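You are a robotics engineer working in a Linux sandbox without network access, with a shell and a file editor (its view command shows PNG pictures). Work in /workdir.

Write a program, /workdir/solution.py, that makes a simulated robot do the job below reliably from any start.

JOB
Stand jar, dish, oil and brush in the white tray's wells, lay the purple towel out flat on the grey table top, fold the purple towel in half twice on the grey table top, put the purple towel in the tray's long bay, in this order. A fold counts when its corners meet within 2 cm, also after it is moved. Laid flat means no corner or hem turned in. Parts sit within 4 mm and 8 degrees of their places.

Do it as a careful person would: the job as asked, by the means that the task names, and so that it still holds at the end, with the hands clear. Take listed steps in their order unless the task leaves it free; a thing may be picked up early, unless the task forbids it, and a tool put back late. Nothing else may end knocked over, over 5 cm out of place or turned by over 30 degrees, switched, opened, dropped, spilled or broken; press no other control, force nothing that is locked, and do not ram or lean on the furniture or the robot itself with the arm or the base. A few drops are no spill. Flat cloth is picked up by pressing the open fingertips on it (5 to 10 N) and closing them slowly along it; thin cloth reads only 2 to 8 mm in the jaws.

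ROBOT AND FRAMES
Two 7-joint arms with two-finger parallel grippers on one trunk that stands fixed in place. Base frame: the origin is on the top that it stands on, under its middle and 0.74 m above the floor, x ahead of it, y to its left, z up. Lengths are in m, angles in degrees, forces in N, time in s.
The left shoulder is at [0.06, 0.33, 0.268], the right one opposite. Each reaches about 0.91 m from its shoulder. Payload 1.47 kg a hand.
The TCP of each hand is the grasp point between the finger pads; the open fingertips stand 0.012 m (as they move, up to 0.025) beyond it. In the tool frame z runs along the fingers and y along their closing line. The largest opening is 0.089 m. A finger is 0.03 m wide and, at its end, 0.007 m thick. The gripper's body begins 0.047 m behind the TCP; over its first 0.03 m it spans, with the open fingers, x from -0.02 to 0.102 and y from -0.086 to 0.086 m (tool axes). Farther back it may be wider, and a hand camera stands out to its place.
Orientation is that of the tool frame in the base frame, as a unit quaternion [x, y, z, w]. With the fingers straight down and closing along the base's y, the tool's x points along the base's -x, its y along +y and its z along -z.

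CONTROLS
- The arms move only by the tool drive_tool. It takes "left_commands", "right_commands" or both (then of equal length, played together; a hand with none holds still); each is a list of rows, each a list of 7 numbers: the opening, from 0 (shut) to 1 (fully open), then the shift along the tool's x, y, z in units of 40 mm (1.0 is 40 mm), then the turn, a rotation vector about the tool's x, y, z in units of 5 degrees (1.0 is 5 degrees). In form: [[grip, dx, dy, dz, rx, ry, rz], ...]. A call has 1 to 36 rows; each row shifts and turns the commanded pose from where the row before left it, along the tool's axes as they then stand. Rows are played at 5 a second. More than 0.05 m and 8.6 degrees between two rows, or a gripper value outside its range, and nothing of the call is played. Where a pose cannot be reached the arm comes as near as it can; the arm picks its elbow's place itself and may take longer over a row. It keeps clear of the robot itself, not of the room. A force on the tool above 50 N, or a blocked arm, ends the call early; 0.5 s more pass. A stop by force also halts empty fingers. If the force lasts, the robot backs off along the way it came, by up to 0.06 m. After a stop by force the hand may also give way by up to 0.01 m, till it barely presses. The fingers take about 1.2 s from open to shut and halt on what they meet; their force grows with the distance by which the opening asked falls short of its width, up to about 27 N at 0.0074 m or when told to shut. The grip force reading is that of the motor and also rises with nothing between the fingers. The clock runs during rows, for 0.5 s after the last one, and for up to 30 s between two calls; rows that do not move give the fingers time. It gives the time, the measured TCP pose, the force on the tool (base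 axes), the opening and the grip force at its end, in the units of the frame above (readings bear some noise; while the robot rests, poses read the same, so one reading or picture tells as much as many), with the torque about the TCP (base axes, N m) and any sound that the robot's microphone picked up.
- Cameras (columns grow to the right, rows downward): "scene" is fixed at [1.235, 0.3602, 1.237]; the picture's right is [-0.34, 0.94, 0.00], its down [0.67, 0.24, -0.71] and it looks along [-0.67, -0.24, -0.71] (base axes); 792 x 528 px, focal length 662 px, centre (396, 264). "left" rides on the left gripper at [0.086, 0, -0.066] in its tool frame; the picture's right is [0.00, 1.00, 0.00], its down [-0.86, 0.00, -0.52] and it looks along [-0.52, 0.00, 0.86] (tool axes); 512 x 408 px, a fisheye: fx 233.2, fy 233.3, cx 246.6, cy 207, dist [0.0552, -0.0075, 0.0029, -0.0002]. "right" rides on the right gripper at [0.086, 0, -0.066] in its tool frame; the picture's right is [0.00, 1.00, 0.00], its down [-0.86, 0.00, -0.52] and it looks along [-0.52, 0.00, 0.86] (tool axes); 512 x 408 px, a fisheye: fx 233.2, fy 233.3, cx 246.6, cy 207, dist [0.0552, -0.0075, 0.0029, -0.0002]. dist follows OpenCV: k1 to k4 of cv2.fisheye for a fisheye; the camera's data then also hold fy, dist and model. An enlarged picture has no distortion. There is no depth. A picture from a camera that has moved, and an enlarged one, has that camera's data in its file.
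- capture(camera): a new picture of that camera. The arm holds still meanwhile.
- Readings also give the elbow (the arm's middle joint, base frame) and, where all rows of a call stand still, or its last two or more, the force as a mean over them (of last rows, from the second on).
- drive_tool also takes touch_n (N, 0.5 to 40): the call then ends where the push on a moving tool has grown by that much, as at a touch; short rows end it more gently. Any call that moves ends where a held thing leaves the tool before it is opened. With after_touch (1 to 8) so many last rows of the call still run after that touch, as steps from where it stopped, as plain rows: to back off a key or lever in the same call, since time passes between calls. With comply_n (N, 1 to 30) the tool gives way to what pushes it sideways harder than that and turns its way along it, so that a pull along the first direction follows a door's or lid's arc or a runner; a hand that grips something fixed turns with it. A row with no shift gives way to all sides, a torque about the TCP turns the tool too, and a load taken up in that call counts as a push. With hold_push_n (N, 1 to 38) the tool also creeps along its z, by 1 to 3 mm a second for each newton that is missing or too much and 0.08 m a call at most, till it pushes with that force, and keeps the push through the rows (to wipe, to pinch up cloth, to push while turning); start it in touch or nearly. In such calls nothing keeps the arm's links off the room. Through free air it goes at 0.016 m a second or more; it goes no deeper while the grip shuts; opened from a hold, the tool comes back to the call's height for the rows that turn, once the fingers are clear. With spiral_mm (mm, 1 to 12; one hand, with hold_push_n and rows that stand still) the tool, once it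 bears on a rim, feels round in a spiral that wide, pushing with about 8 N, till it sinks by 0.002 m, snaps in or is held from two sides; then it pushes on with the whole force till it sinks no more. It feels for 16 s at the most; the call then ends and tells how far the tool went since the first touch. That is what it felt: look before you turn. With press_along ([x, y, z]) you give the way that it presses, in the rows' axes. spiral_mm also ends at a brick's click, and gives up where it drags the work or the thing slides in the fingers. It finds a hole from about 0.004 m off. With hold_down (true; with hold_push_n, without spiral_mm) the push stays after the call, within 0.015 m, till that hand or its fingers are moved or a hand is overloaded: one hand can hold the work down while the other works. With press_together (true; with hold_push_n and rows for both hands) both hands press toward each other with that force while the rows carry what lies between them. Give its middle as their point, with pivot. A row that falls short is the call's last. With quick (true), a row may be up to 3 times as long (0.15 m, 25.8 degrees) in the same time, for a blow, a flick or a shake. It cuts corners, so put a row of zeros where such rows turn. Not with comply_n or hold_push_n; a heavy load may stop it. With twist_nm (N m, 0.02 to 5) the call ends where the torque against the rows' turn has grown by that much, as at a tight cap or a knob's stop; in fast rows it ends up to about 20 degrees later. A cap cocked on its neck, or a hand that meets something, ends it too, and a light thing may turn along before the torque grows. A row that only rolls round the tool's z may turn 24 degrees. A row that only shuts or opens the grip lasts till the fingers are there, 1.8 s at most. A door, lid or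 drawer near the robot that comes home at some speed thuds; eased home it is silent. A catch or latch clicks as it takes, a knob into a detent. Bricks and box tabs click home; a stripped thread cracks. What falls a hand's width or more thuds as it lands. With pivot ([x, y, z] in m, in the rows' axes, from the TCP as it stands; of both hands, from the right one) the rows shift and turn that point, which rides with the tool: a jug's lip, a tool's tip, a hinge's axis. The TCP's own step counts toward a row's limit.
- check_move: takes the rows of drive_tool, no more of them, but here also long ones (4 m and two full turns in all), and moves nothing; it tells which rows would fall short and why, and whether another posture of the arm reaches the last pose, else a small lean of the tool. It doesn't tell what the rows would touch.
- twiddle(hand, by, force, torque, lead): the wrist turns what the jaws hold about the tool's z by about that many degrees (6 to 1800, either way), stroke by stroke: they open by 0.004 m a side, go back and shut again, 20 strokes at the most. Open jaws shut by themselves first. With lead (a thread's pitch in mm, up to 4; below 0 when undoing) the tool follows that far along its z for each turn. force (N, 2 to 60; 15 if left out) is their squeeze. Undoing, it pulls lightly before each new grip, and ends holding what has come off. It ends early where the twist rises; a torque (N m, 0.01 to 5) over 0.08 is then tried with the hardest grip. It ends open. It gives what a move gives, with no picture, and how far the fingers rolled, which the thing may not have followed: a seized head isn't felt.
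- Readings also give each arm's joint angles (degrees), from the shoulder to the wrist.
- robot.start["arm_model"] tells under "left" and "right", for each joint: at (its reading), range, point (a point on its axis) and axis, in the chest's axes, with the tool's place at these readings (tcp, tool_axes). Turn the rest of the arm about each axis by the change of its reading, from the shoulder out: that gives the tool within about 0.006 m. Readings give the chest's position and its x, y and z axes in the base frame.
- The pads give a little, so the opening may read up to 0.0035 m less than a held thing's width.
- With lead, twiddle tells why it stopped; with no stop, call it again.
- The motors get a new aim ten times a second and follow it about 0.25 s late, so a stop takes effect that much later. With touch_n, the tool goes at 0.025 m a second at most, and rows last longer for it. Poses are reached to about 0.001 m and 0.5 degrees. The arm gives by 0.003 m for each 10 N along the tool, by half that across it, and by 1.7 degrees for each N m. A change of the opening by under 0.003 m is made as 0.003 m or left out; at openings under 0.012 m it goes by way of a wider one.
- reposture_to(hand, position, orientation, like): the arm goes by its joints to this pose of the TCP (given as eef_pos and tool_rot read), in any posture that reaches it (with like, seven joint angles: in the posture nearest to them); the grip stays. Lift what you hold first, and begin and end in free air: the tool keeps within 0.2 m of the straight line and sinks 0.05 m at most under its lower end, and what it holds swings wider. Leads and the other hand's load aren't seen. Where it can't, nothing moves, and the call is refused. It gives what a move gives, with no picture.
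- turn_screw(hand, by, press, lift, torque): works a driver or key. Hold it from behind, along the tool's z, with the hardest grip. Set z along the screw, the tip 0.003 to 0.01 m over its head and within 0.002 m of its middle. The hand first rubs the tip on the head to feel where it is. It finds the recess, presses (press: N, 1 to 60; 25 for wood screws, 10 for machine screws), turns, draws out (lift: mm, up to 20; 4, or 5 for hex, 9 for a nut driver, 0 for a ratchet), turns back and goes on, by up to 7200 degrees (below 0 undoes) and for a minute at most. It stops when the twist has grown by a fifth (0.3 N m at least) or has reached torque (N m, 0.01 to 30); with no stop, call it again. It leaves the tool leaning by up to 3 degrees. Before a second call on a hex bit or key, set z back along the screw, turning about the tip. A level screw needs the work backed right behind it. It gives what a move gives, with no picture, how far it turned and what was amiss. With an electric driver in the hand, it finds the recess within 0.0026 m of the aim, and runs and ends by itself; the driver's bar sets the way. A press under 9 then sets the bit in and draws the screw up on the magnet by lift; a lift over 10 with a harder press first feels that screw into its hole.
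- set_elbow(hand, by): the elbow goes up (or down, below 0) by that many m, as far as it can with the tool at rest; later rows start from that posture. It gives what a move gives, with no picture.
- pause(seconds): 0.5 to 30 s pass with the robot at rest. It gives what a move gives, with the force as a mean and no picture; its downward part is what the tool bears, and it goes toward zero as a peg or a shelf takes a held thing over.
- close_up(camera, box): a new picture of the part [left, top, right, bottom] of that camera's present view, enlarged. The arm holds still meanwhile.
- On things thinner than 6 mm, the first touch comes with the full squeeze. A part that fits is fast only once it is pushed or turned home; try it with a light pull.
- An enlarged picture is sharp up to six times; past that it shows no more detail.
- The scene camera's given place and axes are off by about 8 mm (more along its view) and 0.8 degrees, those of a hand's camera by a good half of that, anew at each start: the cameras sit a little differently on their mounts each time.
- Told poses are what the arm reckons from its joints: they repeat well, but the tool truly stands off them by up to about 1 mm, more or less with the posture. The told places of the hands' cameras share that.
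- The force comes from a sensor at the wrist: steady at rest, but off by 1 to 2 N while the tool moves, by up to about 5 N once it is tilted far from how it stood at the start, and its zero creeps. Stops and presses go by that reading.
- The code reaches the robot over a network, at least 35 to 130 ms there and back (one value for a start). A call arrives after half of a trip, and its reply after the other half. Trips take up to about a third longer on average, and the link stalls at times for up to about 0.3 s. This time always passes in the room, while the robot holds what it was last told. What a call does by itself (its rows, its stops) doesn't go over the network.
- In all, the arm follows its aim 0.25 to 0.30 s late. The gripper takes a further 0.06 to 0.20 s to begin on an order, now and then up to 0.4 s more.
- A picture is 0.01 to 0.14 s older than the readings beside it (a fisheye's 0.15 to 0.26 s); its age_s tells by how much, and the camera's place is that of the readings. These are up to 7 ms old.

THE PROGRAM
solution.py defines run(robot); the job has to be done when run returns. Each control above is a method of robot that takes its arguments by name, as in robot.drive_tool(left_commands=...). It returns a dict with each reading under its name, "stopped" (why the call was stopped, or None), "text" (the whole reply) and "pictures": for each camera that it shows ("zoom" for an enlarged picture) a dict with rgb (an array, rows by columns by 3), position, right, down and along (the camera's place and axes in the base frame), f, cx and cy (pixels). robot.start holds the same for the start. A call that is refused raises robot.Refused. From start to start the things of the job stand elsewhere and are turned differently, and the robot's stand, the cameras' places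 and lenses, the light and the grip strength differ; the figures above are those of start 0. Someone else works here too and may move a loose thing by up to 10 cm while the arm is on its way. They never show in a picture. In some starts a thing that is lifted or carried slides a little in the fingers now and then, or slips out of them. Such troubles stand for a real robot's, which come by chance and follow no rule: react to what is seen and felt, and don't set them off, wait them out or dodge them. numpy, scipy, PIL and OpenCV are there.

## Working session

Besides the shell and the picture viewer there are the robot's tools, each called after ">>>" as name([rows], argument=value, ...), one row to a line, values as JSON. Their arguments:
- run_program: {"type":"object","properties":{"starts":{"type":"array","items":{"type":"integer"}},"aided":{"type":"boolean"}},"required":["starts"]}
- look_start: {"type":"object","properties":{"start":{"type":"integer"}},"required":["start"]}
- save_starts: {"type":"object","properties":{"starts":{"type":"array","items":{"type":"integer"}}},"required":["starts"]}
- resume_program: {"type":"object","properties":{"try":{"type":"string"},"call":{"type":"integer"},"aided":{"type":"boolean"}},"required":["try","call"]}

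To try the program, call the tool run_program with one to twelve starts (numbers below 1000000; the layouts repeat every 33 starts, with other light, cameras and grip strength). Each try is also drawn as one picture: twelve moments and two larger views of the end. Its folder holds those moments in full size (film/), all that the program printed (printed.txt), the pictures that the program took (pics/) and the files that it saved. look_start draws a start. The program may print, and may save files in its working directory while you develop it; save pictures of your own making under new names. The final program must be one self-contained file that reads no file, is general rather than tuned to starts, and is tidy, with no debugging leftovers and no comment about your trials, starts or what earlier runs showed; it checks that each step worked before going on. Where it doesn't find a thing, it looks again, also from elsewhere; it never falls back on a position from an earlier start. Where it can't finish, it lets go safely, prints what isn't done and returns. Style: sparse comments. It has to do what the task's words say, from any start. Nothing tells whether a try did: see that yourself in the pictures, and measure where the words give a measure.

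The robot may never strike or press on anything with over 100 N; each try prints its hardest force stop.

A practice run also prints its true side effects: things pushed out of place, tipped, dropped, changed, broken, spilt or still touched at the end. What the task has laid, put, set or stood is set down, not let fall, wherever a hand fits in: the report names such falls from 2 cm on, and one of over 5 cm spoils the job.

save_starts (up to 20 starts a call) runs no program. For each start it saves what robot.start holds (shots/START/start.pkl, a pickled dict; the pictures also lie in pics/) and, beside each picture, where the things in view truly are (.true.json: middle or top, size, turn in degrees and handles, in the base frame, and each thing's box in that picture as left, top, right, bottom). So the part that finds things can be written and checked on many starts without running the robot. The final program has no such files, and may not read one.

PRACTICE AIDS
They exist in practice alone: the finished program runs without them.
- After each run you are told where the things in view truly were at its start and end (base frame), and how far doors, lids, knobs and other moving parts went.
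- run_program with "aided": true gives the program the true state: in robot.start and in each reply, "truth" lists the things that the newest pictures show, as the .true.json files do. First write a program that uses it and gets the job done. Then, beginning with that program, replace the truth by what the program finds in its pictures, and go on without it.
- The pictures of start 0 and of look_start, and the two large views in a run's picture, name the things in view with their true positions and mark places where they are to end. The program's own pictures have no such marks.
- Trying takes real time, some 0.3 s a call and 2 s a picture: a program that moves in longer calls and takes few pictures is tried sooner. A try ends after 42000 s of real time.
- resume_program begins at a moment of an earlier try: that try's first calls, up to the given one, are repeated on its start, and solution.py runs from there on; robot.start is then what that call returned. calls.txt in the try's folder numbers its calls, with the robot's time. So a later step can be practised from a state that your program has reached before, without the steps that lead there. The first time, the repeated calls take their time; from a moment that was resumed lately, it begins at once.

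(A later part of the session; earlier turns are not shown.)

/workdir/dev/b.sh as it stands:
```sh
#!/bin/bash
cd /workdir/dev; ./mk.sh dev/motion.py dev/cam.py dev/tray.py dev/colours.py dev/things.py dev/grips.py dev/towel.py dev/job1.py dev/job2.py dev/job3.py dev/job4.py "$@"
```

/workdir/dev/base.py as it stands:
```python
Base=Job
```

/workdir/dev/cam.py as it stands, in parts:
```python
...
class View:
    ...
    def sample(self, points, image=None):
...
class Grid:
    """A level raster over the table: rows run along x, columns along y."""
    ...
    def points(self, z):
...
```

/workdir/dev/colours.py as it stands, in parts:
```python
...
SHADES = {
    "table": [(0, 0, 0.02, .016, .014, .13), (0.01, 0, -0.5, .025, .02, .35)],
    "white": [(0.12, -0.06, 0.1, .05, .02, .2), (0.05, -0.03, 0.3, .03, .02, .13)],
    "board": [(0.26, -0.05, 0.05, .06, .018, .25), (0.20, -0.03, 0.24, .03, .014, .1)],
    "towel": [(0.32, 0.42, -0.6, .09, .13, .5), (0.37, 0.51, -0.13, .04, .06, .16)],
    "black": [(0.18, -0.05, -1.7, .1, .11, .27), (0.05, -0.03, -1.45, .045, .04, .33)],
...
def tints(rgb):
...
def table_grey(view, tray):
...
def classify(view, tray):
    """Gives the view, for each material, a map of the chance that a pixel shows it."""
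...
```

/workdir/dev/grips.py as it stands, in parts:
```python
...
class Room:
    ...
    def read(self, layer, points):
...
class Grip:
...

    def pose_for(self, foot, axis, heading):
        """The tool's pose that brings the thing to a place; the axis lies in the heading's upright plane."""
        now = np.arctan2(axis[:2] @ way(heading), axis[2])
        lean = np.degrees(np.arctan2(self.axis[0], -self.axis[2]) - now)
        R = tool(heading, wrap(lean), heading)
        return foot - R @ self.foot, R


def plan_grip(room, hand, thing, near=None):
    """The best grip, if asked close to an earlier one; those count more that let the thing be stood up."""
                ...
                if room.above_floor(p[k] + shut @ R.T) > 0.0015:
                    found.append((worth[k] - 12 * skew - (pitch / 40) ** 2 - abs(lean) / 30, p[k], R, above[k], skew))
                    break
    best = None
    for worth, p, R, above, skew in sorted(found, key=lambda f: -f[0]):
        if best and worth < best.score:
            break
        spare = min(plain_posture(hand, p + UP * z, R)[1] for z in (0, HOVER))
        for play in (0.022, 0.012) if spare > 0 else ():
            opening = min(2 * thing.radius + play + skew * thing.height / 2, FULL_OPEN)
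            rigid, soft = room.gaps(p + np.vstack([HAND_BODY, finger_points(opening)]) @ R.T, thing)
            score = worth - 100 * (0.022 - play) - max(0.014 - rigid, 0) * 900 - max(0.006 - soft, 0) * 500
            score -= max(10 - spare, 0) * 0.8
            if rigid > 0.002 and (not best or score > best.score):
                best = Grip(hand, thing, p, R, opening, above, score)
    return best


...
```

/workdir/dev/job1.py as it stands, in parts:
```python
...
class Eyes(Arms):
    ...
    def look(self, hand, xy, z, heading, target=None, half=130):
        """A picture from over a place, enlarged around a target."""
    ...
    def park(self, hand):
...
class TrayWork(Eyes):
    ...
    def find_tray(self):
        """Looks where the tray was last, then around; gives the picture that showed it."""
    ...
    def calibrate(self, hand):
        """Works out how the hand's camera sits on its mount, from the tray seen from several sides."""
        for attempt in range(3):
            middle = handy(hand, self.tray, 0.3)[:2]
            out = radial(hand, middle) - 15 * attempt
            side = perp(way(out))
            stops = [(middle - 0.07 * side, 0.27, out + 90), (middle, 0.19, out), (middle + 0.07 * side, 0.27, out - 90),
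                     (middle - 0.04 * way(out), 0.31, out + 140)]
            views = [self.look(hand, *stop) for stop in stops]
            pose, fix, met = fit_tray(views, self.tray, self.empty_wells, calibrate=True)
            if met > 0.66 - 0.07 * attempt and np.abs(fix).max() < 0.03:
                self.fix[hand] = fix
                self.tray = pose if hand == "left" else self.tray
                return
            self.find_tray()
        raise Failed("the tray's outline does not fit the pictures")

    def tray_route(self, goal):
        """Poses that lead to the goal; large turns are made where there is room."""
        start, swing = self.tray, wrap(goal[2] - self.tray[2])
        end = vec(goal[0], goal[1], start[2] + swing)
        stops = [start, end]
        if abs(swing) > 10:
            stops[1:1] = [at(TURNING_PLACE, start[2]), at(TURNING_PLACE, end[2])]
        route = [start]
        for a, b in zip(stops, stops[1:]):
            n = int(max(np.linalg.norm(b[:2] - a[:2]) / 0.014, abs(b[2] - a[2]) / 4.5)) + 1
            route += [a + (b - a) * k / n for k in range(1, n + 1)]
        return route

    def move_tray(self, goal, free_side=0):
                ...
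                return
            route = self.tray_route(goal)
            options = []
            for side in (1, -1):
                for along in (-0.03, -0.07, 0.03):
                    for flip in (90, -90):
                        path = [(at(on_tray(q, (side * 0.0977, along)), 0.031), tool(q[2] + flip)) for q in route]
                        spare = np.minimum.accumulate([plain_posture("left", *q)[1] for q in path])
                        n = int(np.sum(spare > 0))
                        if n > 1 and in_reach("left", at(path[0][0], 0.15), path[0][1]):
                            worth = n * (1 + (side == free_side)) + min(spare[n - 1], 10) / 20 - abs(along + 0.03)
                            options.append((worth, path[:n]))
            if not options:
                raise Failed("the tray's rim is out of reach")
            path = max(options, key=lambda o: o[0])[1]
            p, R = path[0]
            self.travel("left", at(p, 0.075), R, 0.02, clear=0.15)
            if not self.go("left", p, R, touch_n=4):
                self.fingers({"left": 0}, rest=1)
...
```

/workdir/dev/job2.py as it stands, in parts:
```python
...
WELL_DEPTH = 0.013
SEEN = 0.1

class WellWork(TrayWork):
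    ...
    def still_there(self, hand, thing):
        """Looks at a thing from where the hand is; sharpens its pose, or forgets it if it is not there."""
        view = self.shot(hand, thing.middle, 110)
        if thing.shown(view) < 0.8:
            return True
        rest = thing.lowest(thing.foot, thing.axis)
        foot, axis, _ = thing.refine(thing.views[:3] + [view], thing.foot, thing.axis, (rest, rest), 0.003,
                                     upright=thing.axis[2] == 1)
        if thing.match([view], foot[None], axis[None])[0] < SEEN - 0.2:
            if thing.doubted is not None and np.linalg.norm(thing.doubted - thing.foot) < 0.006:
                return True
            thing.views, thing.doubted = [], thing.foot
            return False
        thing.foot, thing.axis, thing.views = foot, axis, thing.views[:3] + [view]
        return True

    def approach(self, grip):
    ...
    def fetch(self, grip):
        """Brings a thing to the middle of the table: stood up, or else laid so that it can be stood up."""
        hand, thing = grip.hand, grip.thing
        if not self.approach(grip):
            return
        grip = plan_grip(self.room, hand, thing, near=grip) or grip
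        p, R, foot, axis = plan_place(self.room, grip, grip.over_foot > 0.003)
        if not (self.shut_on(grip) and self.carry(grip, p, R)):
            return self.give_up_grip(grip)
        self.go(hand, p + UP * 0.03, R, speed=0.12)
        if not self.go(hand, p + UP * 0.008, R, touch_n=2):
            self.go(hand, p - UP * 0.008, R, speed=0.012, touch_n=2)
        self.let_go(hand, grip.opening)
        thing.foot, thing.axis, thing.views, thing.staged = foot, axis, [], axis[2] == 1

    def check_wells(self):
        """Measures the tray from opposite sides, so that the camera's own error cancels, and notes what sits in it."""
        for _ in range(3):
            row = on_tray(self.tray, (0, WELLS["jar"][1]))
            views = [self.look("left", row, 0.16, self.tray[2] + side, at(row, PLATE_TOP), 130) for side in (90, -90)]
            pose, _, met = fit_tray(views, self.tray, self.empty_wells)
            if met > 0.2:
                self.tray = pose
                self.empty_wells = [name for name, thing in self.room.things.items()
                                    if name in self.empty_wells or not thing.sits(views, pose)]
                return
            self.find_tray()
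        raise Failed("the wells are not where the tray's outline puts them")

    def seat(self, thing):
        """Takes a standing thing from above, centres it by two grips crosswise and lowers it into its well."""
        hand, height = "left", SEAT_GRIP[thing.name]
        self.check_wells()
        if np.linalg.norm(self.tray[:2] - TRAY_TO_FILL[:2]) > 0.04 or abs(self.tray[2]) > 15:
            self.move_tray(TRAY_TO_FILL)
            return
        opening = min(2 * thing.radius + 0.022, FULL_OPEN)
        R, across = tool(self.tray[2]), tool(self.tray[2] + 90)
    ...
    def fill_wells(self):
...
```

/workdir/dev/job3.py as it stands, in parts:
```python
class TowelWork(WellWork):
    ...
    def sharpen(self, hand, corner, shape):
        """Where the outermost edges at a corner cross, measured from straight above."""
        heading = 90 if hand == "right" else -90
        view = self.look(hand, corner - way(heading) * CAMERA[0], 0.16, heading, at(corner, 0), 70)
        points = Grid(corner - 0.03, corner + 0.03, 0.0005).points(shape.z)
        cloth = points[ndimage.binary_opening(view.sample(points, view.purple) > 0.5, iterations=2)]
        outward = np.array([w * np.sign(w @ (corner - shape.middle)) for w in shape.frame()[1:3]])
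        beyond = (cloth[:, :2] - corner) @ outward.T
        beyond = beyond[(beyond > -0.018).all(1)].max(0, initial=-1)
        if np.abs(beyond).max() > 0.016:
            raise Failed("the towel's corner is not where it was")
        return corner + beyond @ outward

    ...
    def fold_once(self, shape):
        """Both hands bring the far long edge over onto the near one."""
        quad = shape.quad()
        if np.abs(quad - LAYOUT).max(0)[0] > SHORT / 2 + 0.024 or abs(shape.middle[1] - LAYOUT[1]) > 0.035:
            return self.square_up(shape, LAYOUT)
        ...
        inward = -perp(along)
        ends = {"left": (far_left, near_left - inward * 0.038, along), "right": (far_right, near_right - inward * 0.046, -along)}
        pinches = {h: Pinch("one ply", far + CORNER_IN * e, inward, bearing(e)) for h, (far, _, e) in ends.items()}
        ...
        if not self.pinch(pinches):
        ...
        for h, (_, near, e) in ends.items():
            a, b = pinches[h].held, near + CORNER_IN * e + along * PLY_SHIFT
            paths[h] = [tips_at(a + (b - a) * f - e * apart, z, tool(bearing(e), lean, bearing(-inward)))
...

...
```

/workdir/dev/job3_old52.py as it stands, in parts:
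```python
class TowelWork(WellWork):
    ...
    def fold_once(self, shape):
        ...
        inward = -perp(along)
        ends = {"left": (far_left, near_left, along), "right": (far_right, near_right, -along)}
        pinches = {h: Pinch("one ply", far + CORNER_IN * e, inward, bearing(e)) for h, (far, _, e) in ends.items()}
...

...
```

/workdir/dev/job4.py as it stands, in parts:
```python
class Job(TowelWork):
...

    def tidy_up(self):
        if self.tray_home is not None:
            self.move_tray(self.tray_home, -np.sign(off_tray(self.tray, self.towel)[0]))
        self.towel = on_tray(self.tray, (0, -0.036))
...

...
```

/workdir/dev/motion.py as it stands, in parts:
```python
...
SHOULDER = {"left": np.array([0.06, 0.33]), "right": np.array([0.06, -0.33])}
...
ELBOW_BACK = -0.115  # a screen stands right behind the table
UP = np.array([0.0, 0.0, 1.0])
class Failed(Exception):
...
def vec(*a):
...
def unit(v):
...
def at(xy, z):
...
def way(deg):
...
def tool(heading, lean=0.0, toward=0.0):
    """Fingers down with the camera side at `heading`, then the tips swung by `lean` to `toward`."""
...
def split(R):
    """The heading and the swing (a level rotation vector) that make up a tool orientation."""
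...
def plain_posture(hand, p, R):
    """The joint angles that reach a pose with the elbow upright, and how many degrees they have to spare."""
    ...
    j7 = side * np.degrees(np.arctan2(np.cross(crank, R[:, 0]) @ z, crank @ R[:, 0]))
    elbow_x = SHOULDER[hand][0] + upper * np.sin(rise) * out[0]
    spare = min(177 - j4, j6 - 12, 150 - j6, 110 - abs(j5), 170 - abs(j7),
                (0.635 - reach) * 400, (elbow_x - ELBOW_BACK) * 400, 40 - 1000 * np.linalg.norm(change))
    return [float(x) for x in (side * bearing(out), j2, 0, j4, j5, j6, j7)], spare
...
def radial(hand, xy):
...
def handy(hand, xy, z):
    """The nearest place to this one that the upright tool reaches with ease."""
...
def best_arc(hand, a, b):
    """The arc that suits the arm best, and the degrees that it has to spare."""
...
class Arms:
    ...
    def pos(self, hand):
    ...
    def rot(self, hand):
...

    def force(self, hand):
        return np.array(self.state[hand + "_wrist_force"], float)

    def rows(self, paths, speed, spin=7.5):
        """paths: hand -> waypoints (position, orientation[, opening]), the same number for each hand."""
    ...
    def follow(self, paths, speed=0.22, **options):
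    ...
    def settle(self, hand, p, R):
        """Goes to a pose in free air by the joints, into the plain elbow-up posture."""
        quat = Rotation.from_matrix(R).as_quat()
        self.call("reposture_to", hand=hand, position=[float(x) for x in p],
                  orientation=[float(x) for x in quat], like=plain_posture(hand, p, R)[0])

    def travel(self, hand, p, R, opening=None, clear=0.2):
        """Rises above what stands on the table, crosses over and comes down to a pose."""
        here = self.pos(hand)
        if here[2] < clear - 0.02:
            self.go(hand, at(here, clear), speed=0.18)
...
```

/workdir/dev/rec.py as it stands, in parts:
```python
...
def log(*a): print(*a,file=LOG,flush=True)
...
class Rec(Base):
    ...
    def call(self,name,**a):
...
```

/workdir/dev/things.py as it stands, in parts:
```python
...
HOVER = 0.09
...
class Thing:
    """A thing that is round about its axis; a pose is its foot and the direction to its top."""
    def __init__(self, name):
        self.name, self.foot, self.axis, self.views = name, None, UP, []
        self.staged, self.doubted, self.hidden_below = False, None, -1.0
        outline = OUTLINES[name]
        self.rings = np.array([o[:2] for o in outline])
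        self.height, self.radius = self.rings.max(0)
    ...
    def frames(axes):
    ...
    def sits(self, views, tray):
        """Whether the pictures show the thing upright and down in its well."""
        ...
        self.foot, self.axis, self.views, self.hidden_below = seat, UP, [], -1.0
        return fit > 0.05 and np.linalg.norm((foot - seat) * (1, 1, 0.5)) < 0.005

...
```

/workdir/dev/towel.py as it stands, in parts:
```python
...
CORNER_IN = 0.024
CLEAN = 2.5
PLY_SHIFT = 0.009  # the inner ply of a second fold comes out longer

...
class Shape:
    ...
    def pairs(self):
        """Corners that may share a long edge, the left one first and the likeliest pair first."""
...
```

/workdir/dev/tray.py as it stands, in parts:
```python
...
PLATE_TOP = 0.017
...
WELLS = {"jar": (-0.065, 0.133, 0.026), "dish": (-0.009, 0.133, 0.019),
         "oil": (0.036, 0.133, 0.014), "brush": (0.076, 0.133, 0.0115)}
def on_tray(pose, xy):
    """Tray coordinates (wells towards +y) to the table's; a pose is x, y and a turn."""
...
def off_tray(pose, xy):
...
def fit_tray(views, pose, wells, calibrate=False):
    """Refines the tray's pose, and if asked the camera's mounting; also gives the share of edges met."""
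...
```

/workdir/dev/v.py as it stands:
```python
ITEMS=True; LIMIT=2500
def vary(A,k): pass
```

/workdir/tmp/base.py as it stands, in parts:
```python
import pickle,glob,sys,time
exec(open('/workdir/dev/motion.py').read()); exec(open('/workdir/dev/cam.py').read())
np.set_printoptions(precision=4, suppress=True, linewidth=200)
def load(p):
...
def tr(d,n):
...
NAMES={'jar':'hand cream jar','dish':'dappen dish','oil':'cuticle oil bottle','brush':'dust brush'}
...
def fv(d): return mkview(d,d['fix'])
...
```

```bash
cd /workdir; cat runs/061*/log.txt | cut -c1-230
```

```text
1 [0.3524 0.2765 0.2999] hd 3 [ 0.4 -0.5  0. ] [ 10. -36.   0. 137.   0.  79.  13.] [-0.0681, 0.3518, 0.536] [0.422, 0.415, 0.042] 0 [0.352, 0.277, 0.009] 3.0 0
2 [0.2588 0.2018 0.0747] hd 93 [ 0.5 -0.6  0. ] [ 30. -32.   4. 174.   3.  38. 124.] [-0.039, 0.3829, 0.5428] [0.422, 0.415, 0.042] 0 [0.352, 0.277, 0.009] 3.0 0
1 [0.2579 0.202  0.0308] hd 93 [ 0.5 -0.3  0.3] [ 30. -19.   4. 176.   4.  23. 123.] [0.0181, 0.3501, 0.5621] [0.422, 0.415, 0.042] 0 [0.352, 0.277, 0.009] 3.0 0
2 [0.2582 0.2012 0.0309] hd 93 [-0.1 -0.6  0.2] [ 30. -19.   4. 176.   4.  23. 123.] [0.0188, 0.3489, 0.5619] [0.423, 0.415, 0.042] 0 [0.353, 0.277, 0.009] 3.0 0
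42 [0.3522 0.4531 0.0306] hd -43 [ 2.5 -0.3  0.1] [ 24.  -4. -49. 160.  -9.  23. -59.] [0.087, 0.361, 0.563] [0.389, 0.188, 0.042] 0 [0.339, 0.334, 0.009] -132.0 0
2 [0.3522 0.453  0.0306] hd -43 [ 0.8 -0.5  0.1] [ 24.  -4. -49. 160.  -9.  23. -60.] [0.087, 0.361, 0.563] [0.388, 0.187, 0.042] 0 [0.339, 0.334, 0.009] -132.0 0
4 [0.352  0.4533 0.1505] hd -43 [ 0.7 -0.6  0. ] [ 17. -31. -40. 153. -24.  54. -47.] [-0.042, 0.396, 0.5402] [0.388, 0.187, 0.042] 0 [0.339, 0.334, 0.009] -132.0 0
2 [0.3516 0.4538 0.1996] hd -43 [ 0.9 -0.2  0.3] [ 16. -36. -36. 148. -22.  64. -47.] [-0.062, 0.3982, 0.5309] [0.388, 0.187, 0.042] 0 [0.339, 0.334, 0.009] -132.0 0
1 [0.35   0.3334 0.3006] hd 47 [ 0.5 -0.5  0. ] [ -1. -37.  -0. 138.   0.  80.  46.] [-0.076, 0.3289, 0.5331] [0.388, 0.187, 0.042] 0 [0.339, 0.334, 0.009] -132.0 0
1 [0.35   0.3334 0.3004] hd 47 [ 0.4 -0.5  0.1] [ -1. -37.  -0. 138.   0.  80.  46.] [-0.076, 0.3289, 0.5331] [0.388, 0.187, 0.042] 0 [0.339, 0.334, 0.009] -132.0 0
tray [26 1191s 21m] [   0.3391    0.3337 -132.2865] from None
```

```bash
cd /workdir && python3 - <<'E'
exec(open('/workdir/tmp/base.py').read())
import re
for r in sorted(glob.glob('runs/060*')):
    D=pickle.load(open(r+'/views.pkl','rb')); L=open(r+'/log.txt').read(); o=[]
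    for n,p in re.findall(r'^wells \[(\d+) .*?\] \[(.*?)\]',L,re.M):
        t=tr([d for d in D if d['n']==int(n)][0],'manicure tray') or tr([d for d in D if d['n']<int(n) and tr(d,'manicure tray')][-1],'manicure tray'); e=off_tray(vec(*t['centre'][:2],t['yaw']),np.array(p.split(),float)[:2])*1000; o.append('%.0f,%.0f'%tuple(e))
    print(r[9:],*o,'|',*['%s %s'%(n,min(re.findall(n+r' e\[[^]]*\] tilt \S+ (-?[0-9.]+)',L),key=float)) for n in WELLS],'agree',min(re.findall('agrees (.*)',L)),'shuts',len(re.findall('^ shut',L,re.M)),'F',len(re.findall('^ (shut|hover|carried).*False',L,re.M)))
E
```

```text
start1 0,-0 -0,0 -0,-0 0,-0 0,-1 -0,-1 0,-1 -0,-1 -0,-1 -1,2 | jar 0.63 dish 0.55 oil 0.26 brush 0.34 agree 0.71 shuts 5 F 1
start13 1,1 1,1 1,1 1,1 | jar 0.52 dish 0.66 oil 0.34 brush 0.29 agree 0.84 shuts 4 F 1
start15 -0,1 1,1 1,1 1,1 1,1 0,1 0,1 0,0 | jar 0.54 dish 0.64 oil 0.19 brush 0.14 agree 0.85 shuts 4 F 0
start17 0,1 0,1 0,1 0,1 0,1 0,0 0,0 -0,1 | jar 0.40 dish 0.66 oil 0.21 brush 0.30 agree 0.87 shuts 4 F 0
start18 0,0 1,0 0,0 0,0 1,0 1,0 1,0 1,0 1,0 -0,1 | jar 0.70 dish 0.66 oil 0.44 brush 0.30 agree 0.93 shuts 6 F 2
start2 0,0 0,1 0,1 0,1 0,1 -0,1 -0,1 -0,1 0,1 | jar 0.50 dish 0.79 oil 0.22 brush 0.31 agree 0.83 shuts 4 F 0
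start20 1,1 0,1 1,1 1,1 0,1 0,1 1,1 1,1 0,1 | jar 0.37 dish 0.67 oil 0.15 brush 0.13 agree 0.78 shuts 7 F 2
start21 1,1 1,1 1,1 1,0 1,0 1,0 1,-0 1,-0 1,-1 | jar 0.53 dish 0.79 oil 0.14 brush 0.26 agree 0.85 shuts 5 F 2
start23 -1,1 -1,1 -1,1 -1,1 -1,1 -1,0 -1,0 0,0 -0,-1 1,-5 1,0 1,1 | jar 0.50 dish 0.79 oil 0.27 brush 0.29 agree 0.88 shuts 5 F 1
start4 1,0 1,0 1,0 1,0 1,0 1,0 1,-0 1,-0 1,1 1,1 | jar 0.51 dish 0.54 oil 0.30 brush 0.08 agree 0.86 shuts 4 F 1
start5 -1,2 -1,2 -1,2 -1,2 -1,1 -1,1 -1,1 -1,1 -1,1 -1,-1 | jar 0.55 dish 0.57 oil 0.31 brush 0.18 agree 0.92 shuts 5 F 1
start6 1,2 1,1 1,0 1,0 1,0 1,0 1,-0 1,-1 0,1 | jar 0.66 dish 0.57 oil 0.29 brush 0.34 agree 0.93 shuts 4 F 0
```

```bash
cd /workdir && cat > tmp/pf.py <<'E'
# per paint: which materials the pixels of truly placed things are taken for
exec(open('/workdir/tmp/base.py').read())
for r in sorted(glob.glob('/workdir/runs/%s*'%sys.argv[1])):
    D=[d for d in load(r+'/views.pkl') if d['tag']=='wells' and d['pic'].get('model')!='fisheye'][-2:]; V=[classify(fv(d),d['tray']) for d in D]; o=[]
    for n,paints in (('brush',('copper','bristle')),('oil',('amber gold','black'))):
        t=tr(D[-1],NAMES[n]) or tr(D[0],NAMES[n])
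        if not t or t['tilt']>3 or t['centre'][1]<0.1: continue
        th=Thing(n); th.foot=np.array(t['centre'])-UP*0.038; P=th.points(); N=th.skin[:,3:6]@th.frames(UP)
        for p in paints:
            acc={}; T=[]
            for v,d in zip(V,D):
                m=(th.paints==p)&(N@unit(v.origin-th.middle)>0.4)&(P[:,2]>0.02)
                if not m.any(): continue
                for k in SHADES: acc.setdefault(k,[]).extend(v.sample(P[m][None],v.chance[k])[0])
                T.extend(tints(v.sample(P[m][None])[0])-table_grey(v,d['tray']))
            o.append(p[:3]+':'+','.join('%s%.0f'%(k[:3],100*np.mean(x)) for k,x in acc.items() if np.mean(x)>0.1)+str(np.median(T,0).round(2)))
    print(r[-2:],*o)
E
python3 tmp/pf.py 060
```

```text
t1 cop:cop95[ 0.45 -0.25 -0.37] bri:boa13,bri83[0.26 0.01 0.03] amb:gol16,amb68[ 0.42 -0.84 -0.3 ] bla:bla76[ 0.11 -0.09 -1.45]
13
15 cop:cop98[ 0.36 -0.21 -0.23] bri:boa30,bri60[ 0.18 -0.01  0.21] amb:gol15,amb69[ 0.33 -0.81 -0.36] bla:tab13,bla76[ 0.11 -0.06 -1.28]
17 cop:cop96[ 0.39 -0.22 -0.13] bri:boa11,bri83[0.23 0.01 0.22] amb:gol18,amb64[ 0.39 -0.83 -0.44] bla:whi10,bla74[ 0.1  -0.06 -1.32]
18 cop:cop96[ 0.43 -0.24 -0.33] bri:bri88[0.22 0.02 0.27] amb:gol14,amb66[ 0.36 -0.86 -0.12] bla:bla74[ 0.1  -0.06 -1.39]
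t2 cop:cop97[ 0.37 -0.22 -0.37] bri:bri96[0.14 0.02 0.24] amb:gol12,amb68[ 0.27 -0.83 -0.21] bla:bla81[ 0.11 -0.1  -1.35]
20 cop:cop96[ 0.37 -0.22 -0.22] bri:boa23,bri69[0.2  0.01 0.19] amb:gol11,amb73[ 0.38 -0.9  -0.47] bla:tab14,bla78[ 0.1  -0.09 -1.44]
21 cop:cop97[ 0.38 -0.22 -0.2 ] bri:boa25,bri68[0.22 0.   0.22] amb:gol18,amb65[ 0.39 -0.79 -0.34] bla:bla75[ 0.11 -0.06 -1.28]
23 amb:gol20,amb63[ 0.29 -0.73 -0.28] bla:tab16,bla71[ 0.08 -0.04 -1.3 ]
t4 cop:cop96[ 0.4  -0.22 -0.19] bri:boa36,bri55[0.23 0.   0.14] amb:gol15,amb68[ 0.38 -0.87 -0.29] bla:tab12,bla80[ 0.15 -0.1  -1.46]
t5 cop:cop96[ 0.35 -0.21 -0.23] bri:bri91[0.14 0.02 0.2 ] amb:gol17,amb65[ 0.29 -0.78 -0.24] bla:tab10,bla81[ 0.13 -0.1  -1.33]
t6 cop:cop96[ 0.36 -0.21 -0.15] bri:bri96[0.16 0.02 0.2 ] amb:gol15,amb59[ 0.3  -0.77 -0.34] bla:bla81[ 0.09 -0.08 -1.34]
```

```bash
cd /workdir && cat > dev/e34.py <<'E'
def run(robot):
    A=Rec(robot); rnd=np.random.default_rng(int(robot.start['pictures']['scene']['rgb'].sum())%1000); out=[]
    A.park('left'); h='right'
    while len(out)<110:
        xy=SHOULDER[h]+rnd.uniform(0.1,0.24)*way(rnd.uniform(-80,75)); hd=rnd.uniform(-180,180); lean=rnd.uniform(-42,64); R=tool(hd,lean,hd); p=at(xy,0.025)
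        sp=min(plain_posture(h,p+UP*z,R)[1] for z in (0,HOVER))
        if sp<=0: continue
        try:
            A.look(h,handy(h,xy,0.25),0.25,radial(h,xy)) if 0 else A.travel(h,handy(h,xy,0.25),tool(radial(h,xy)))
            A.travel(h,p+UP*HOVER,R,0.07,clear=p[2]+HOVER+0.04)
            t=A.call('check_move',right_commands=A.rows({h:[(p,R)]},0.1)[h])['text']
        except Exception as e: t='EXC '+str(e)
        out.append((p,hd,lean,sp,t,A.state['right_joint angles']))
    pickle.dump(out,open('probe.pkl','wb'))
E
dev/b.sh dev/base.py dev/rec.py dev/e34.py
```

```text
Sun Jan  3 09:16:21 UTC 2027
```

>>> run_program(starts=[13,15], aided=true)

```text
start 13: the program ran to its end; ended at 823 s after 540 calls; force stops 0; side effects: none; picture: runs/062_start13/film.png
truly, at the start (base frame, m): manicure tray middle [0.408, 0.282, 0.009], turned 33.0 degrees; hand cream jar middle [0.282, -0.257, 0.025], turned 111.0 degrees; dappen dish middle [0.325, -0.374, 0.02], turned 94.0 degrees; cuticle oil bottle middle [0.181, -0.234, 0.013], turned 77.0 degrees; dust brush middle [0.318, -0.489, 0.044], turned -75.0 degrees; purple towel middle [0.463, -0.408, 0.022], its own corners [[0.364, -0.361, 0.027], [0.573, -0.336, 0.004], [0.497, -0.516, 0.003], [0.437, -0.336, 0.007]], 27% lying open; grey table top top [0.225, -0.05, 0.0], turned 90.0 degrees; tray's long bay top [0.428, 0.252, 0.004], turned 33.0 degrees; care board middle [0.275, -0.377, 0.003], turned 95.0 degrees
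truly, at the end (base frame, m): manicure tray middle [0.408, 0.282, 0.009], turned 33.0 degrees; hand cream jar middle [0.282, -0.257, 0.025], turned 111.0 degrees; dappen dish middle [0.325, -0.374, 0.02], turned 94.0 degrees; cuticle oil bottle middle [0.181, -0.234, 0.013], turned 77.0 degrees; dust brush middle [0.318, -0.489, 0.044], turned -75.0 degrees; purple towel middle [0.463, -0.408, 0.022], its own corners [[0.364, -0.361, 0.027], [0.573, -0.336, 0.004], [0.497, -0.516, 0.003], [0.437, -0.336, 0.007]], 27% lying open; grey table top top [0.225, -0.05, 0.0], turned 90.0 degrees; tray's long bay top [0.428, 0.252, 0.004], turned 33.0 degrees; care board middle [0.275, -0.377, 0.003], turned 95.0 degrees
truly, parts that move: first divider vane turns from -36 (shut) to 36 (open) degrees: 0 at the start, 0 to 0 on the way, 0 at the end; third divider vane turns from -36 (shut) to 36 (open) degrees: 0 at the start, 0 to 0 on the way, 0 at the end; fourth divider vane turns from -36 (shut) to 36 (open) degrees: 0 at the start, 0 to 0 on the way, 0 at the end; second divider vane turns from -36 (shut) to 36 (open) degrees: 0 at the start, 0 to 0 on the way, 0 at the end; fifth divider vane turns from -36 (shut) to 36 (open) degrees: 0 at the start, 0 to 0 on the way, 0 at the end

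start 15: the program ran to its end; ended at 823 s after 550 calls; force stops 0; side effects: none; picture: runs/062_start15/film.png
truly, at the start (base frame, m): manicure tray middle [0.323, 0.262, 0.009], turned 1.0 degrees; hand cream jar middle [0.302, -0.238, 0.025], turned -2.0 degrees; dappen dish middle [0.233, -0.407, 0.019], turned -28.0 degrees; cuticle oil bottle middle [0.304, -0.319, 0.044], turned 120.0 degrees; dust brush middle [0.299, -0.478, 0.044], turned -168.0 degrees; purple towel middle [0.461, -0.337, 0.022], its own corners [[0.384, -0.26, 0.027], [0.589, -0.307, 0.004], [0.456, -0.45, 0.003], [0.461, -0.261, 0.007]], 27% lying open; grey table top top [0.225, -0.05, 0.0], turned 90.0 degrees; tray's long bay top [0.324, 0.226, 0.004], turned 1.0 degrees; care board middle [0.282, -0.358, 0.003], turned 100.0 degrees
truly, at the end (base frame, m): manicure tray middle [0.323, 0.262, 0.009], turned 1.0 degrees; hand cream jar middle [0.302, -0.238, 0.025], turned -2.0 degrees; dappen dish middle [0.233, -0.407, 0.019], turned -28.0 degrees; cuticle oil bottle middle [0.304, -0.319, 0.044], turned 120.0 degrees; dust brush middle [0.299, -0.478, 0.044], turned -168.0 degrees; purple towel middle [0.461, -0.337, 0.022], its own corners [[0.384, -0.26, 0.027], [0.589, -0.307, 0.004], [0.456, -0.45, 0.003], [0.461, -0.261, 0.007]], 27% lying open; grey table top top [0.225, -0.05, 0.0], turned 90.0 degrees; tray's long bay top [0.324, 0.226, 0.004], turned 1.0 degrees; care board middle [0.282, -0.358, 0.003], turned 100.0 degrees
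truly, parts that move: third divider vane turns from -36 (shut) to 36 (open) degrees: 0 at the start, 0 to 0 on the way, 0 at the end; fourth divider vane turns from -36 (shut) to 36 (open) degrees: 0 at the start, 0 to 0 on the way, 0 at the end; second divider vane turns from -36 (shut) to 36 (open) degrees: 0 at the start, 0 to 0 on the way, 0 at the end; first divider vane turns from -36 (shut) to 36 (open) degrees: 0 at the start, -12.7 to 0 on the way, -12.7 at the end; fifth divider vane turns from -36 (shut) to 36 (open) degrees: 0 at the start, 0 to 0 on the way, 0 at the end
```

```bash
cd /workdir && cat > tmp/pr.py <<'E'
exec(open('/workdir/tmp/base.py').read())
import re,collections
O=sum((pickle.load(open(f,'rb')) for f in glob.glob('/workdir/runs/062*/probe.pkl')),[])
print(collections.Counter(re.sub(r'[-0-9.]+','#',o[4])[:150] for o in O).most_common(8))
E
python3 tmp/pr.py
```

```text
[('every row is in reach', 214), ('EXC it found no way there; nothing moved', 3), ("right hand would fall short: row #, # (row #: the arm would meet the robot's body; short by # m and # degrees; no clear posture reaches the last pose ", 2), ("right hand would fall short: row # (row #: the arm would meet the robot's body; short by # m and # degrees; no clear posture reaches the last pose fro", 1)]
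```

```bash
cd /workdir && cat >> tmp/pr.py <<'E'
rows=[]
for p,hd,lean,sp,t,j in O:
    R=tool(hd,lean,hd); P=fk('right',plain_posture('right',p,R)[0]); head=p-0.247*R[:,2]
    if t!='every row is in reach' or (head[0]<0.09 and head[1]>-0.25) or head[0]<-0.04: rows.append((t!='every row is in reach',head[1]>-0.3,head[0],'%s p %s hd %.0f lean %.0f sp %.0f head %s wrist %s %s'%(t[:5],(p[:2]*1000).round(),hd,lean,sp,(head*1000).round(),(P[5]*1000).round(),t[60:110] if 'short' in t else '')))
for r in sorted(rows): print(r[-1])
R=tool(-33,50,-33); print(vec(.181,-.234,.02)-.247*R[:,2])
E
python3 tmp/pr.py | tail -n +2
```

```text
every p [  99. -529.] hd 31 lean 52 sp 1 head [ -68. -629.  177.] wrist [ -36. -593.  236.] 
every p [  89. -477.] hd -156 lean -41 sp 7 head [ -58. -543.  212.] wrist [ -15. -503.  260.] 
every p [ 119. -176.] hd -21 lean 47 sp 2 head [ -48. -110.  195.] wrist [  -7. -144.  249.] 
every p [ 145. -132.] hd -11 lean 50 sp 3 head [-40. -95. 184.] wrist [   3. -121.  241.] 
every p [ 147. -166.] hd 154 lean -32 sp 2 head [  29. -110.  235.] wrist [  66. -166.  271.] 
every p [ 144. -210.] hd -48 lean 43 sp 2 head [ 31. -84. 205.] wrist [  55. -135.  256.] 
every p [ 158. -180.] hd -28 lean 34 sp 1 head [  36. -116.  230.] wrist [  71. -172.  268.] 
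every p [ 158. -155.] hd -46 lean 37 sp 9 head [ 56. -48. 223.] wrist [  78. -107.  266.] 
every p [ 172. -145.] hd 148 lean -27 sp 6 head [ 76. -86. 245.] wrist [ 102. -151.  274.] 
right p [ 205. -295.] hd -71 lean -35 sp 0 head [ 252. -428.  228.] wrist [ 207. -381.  269.] t the robot's body; short by 0.018 m and 0.0 degre
right p [ 152. -230.] hd 148 lean 36 sp 0 head [ 273. -305.  226.] wrist [ 211. -294.  268.] meet the robot's body; short by 0.014 m and 0.0 de
EXC i p [ 129. -419.] hd 16 lean -42 sp 4 head [ 287. -374.  210.] wrist [ 230. -376.  260.] 
EXC i p [ 254. -373.] hd 29 lean -21 sp 9 head [ 331. -330.  256.] wrist [ 260. -342.  282.] 
EXC i p [ 161. -313.] hd 55 lean -39 sp 5 head [ 251. -186.  217.] wrist [ 209. -228.  264.] 
right p [ 197. -375.] hd 67 lean -36 sp 0 head [ 254. -240.  224.] wrist [ 209. -284.  267.] meet the robot's body; short by 0.011 m and 0.0 de
[ 0.0223 -0.1309  0.1788]
```

```bash
cd /workdir && cat > tmp/ed.py <<'E'
def ed(p,*pairs):
    p='/workdir/dev/'+p+'.py'; s=open(p).read()
    for a,b in zip(pairs[::2],pairs[1::2]):
        if isinstance(a,tuple): a=s[s.index(a[0]):s.index(a[1],s.index(a[0])) if a[1] else None]
        assert s.count(a)==1,(p,a,s.count(a))
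        s=s.replace(a,b)
    open(p,'w').write(s)
E
python3 - <<'E'
exec(open('/workdir/tmp/ed.py').read())
ed('motion',('    def force(self, hand):','    def rows('),'',
'(0.635 - reach) * 400, (elbow_x - ELBOW_BACK) * 400, 40','(0.635 - reach) * 400, (rearmost - ELBOW_BACK) * 400, 40',
'    elbow_x = SHOULDER[hand][0] + upper * np.sin(rise) * out[0]','    rearmost = SHOULDER[hand][0] + min(upper * np.sin(rise) * out[0], head[0] - 0.08)',
('        quat = Rotation.from_matrix(R).as_quat()','    def travel'),'''        quat = Rotation.from_matrix(R).as_quat()
        try:
            self.call("reposture_to", hand=hand, position=[float(x) for x in p],
                      orientation=[float(x) for x in quat], like=plain_posture(hand, p, R)[0])
        except self.robot.Refused:
            self.follow({hand: best_arc(hand, (self.pos(hand), self.rot(hand)), (p, R))[0]})

''')
ed('things','''        self.staged, self.doubted, self.hidden_below = False, None, -1.0
''','''        self.staged, self.doubted, self.hidden_below = False, None, -1.0
        self.tried = []  # the grips taken on it so far
''','return fit > 0.05 and','return fit > -0.1 and')
ed('grips','for play in (0.022, 0.012) if spare > 0 else ():','for play in (0.022, 0.012) if spare > 2 else ():',
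'''            score -= max(10 - spare, 0) * 0.8
''','''            score -= max(10 - spare, 0) * 0.8 + 6 * sum(g.resembles(p, R) for g in thing.tried)
''','''    def pose_for(self''','''    def resembles(self, p, R):
        return np.linalg.norm(p - self.p) < 0.03 and Rotation.from_matrix(self.R.T @ R).magnitude() < 0.5

    def pose_for(self''')
ed('job1','np.linalg.norm(b[:2] - a[:2]) / 0.014, abs(b[2] - a[2]) / 4.5)','np.linalg.norm(b[:2] - a[:2]) / 0.009, abs(b[2] - a[2]) / 2.2)',
'worth = n * (1 + (side == free_side)) + min(spare[n - 1], 10) / 20 - abs(along + 0.03)','worth = n / len(route) + min(spare[n - 1], 10) / 200 - abs(along + 0.03) / 4 + 0.02 * (side == free_side)',
'n = int(np.sum(spare > 0))','n = int(np.sum(spare > 1))')
ed('job2','SEEN = 0.1','SEEN = 0.0','SEEN - 0.2','SEEN - 0.15',
('        if not self.approach(grip):\n            return\n        grip = plan','        p, R, foot, axis = plan_place'),'''        try:
            if not self.approach(grip):
                return
            grip = plan_grip(self.room, hand, thing, near=grip) or grip
        finally:
            thing.tried.append(grip)
''',
('        for _ in range(3):\n            row =','    def seat'),'''        for attempt in range(3):
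            row = on_tray(self.tray, (0, WELLS["jar"][1]))
            views = [self.look("left", row, 0.16, self.tray[2] + side, at(row, PLATE_TOP), 130) for side in (90, -90)]
            pose, _, met = fit_tray(views, self.tray, self.empty_wells)
            if met > 0.2:
                self.tray = pose if self.empty_wells else self.tray
                empty = [name for name, thing in self.room.things.items()
                         if name in self.empty_wells or not (thing.sits(views, pose) or thing.sits(views, self.tray))]
                if empty == self.empty_wells or attempt:
                    self.empty_wells = empty
                    return
            self.find_tray()
        raise Failed("the wells are not where the tray's outline puts them")

''')
ed('job3','Grid(corner - 0.03, corner + 0.03, 0.0005)','Grid(corner - 0.035, corner + 0.035, 0.0005)','(beyond > -0.018)','(beyond > -0.025)','np.abs(beyond).max() > 0.016','np.abs(beyond).max() > 0.028',
'near_left - inward * 0.038, along), "right": (far_right, near_right - inward * 0.046, -along)','near_left, along), "right": (far_right, near_right, -along)',
'near + CORNER_IN * e + along * PLY_SHIFT','near - inward * 0.045 + CORNER_IN * e + along * PLY_SHIFT')
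ed('towel','PLY_SHIFT = 0.009','PLY_SHIFT = 0.008')
E
sed -n '/def sharpen/,/def pinch/p' dev/job3.py
```

```text
    def sharpen(self, hand, corner, shape):
        """Where the outermost edges at a corner cross, measured from straight above."""
        heading = 90 if hand == "right" else -90
        view = self.look(hand, corner - way(heading) * CAMERA[0], 0.16, heading, at(corner, 0), 70)
        points = Grid(corner - 0.035, corner + 0.035, 0.0005).points(shape.z)
        cloth = points[ndimage.binary_opening(view.sample(points, view.purple) > 0.5, iterations=2)]
        outward = np.array([w * np.sign(w @ (corner - shape.middle)) for w in shape.frame()[1:3]])
        beyond = (cloth[:, :2] - corner) @ outward.T
        beyond = beyond[(beyond > -0.025).all(1)].max(0, initial=-1)
        if np.abs(beyond).max() > 0.028:
            raise Failed("the towel's corner is not where it was")
        return corner + beyond @ outward

    def pinch(self, pinches, push=8):
```

```bash
cd /workdir && python3 - <<'E'
exec(open('/workdir/tmp/ed.py').read())
ed('job4','''    def tidy_up(self):
''','''    def tidy_up(self):
        self.fill_wells()
''')
E
dev/b.sh dev/base.py dev/rec.py dev/e32.py dev/v.py
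```

```text
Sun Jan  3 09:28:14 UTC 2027
```

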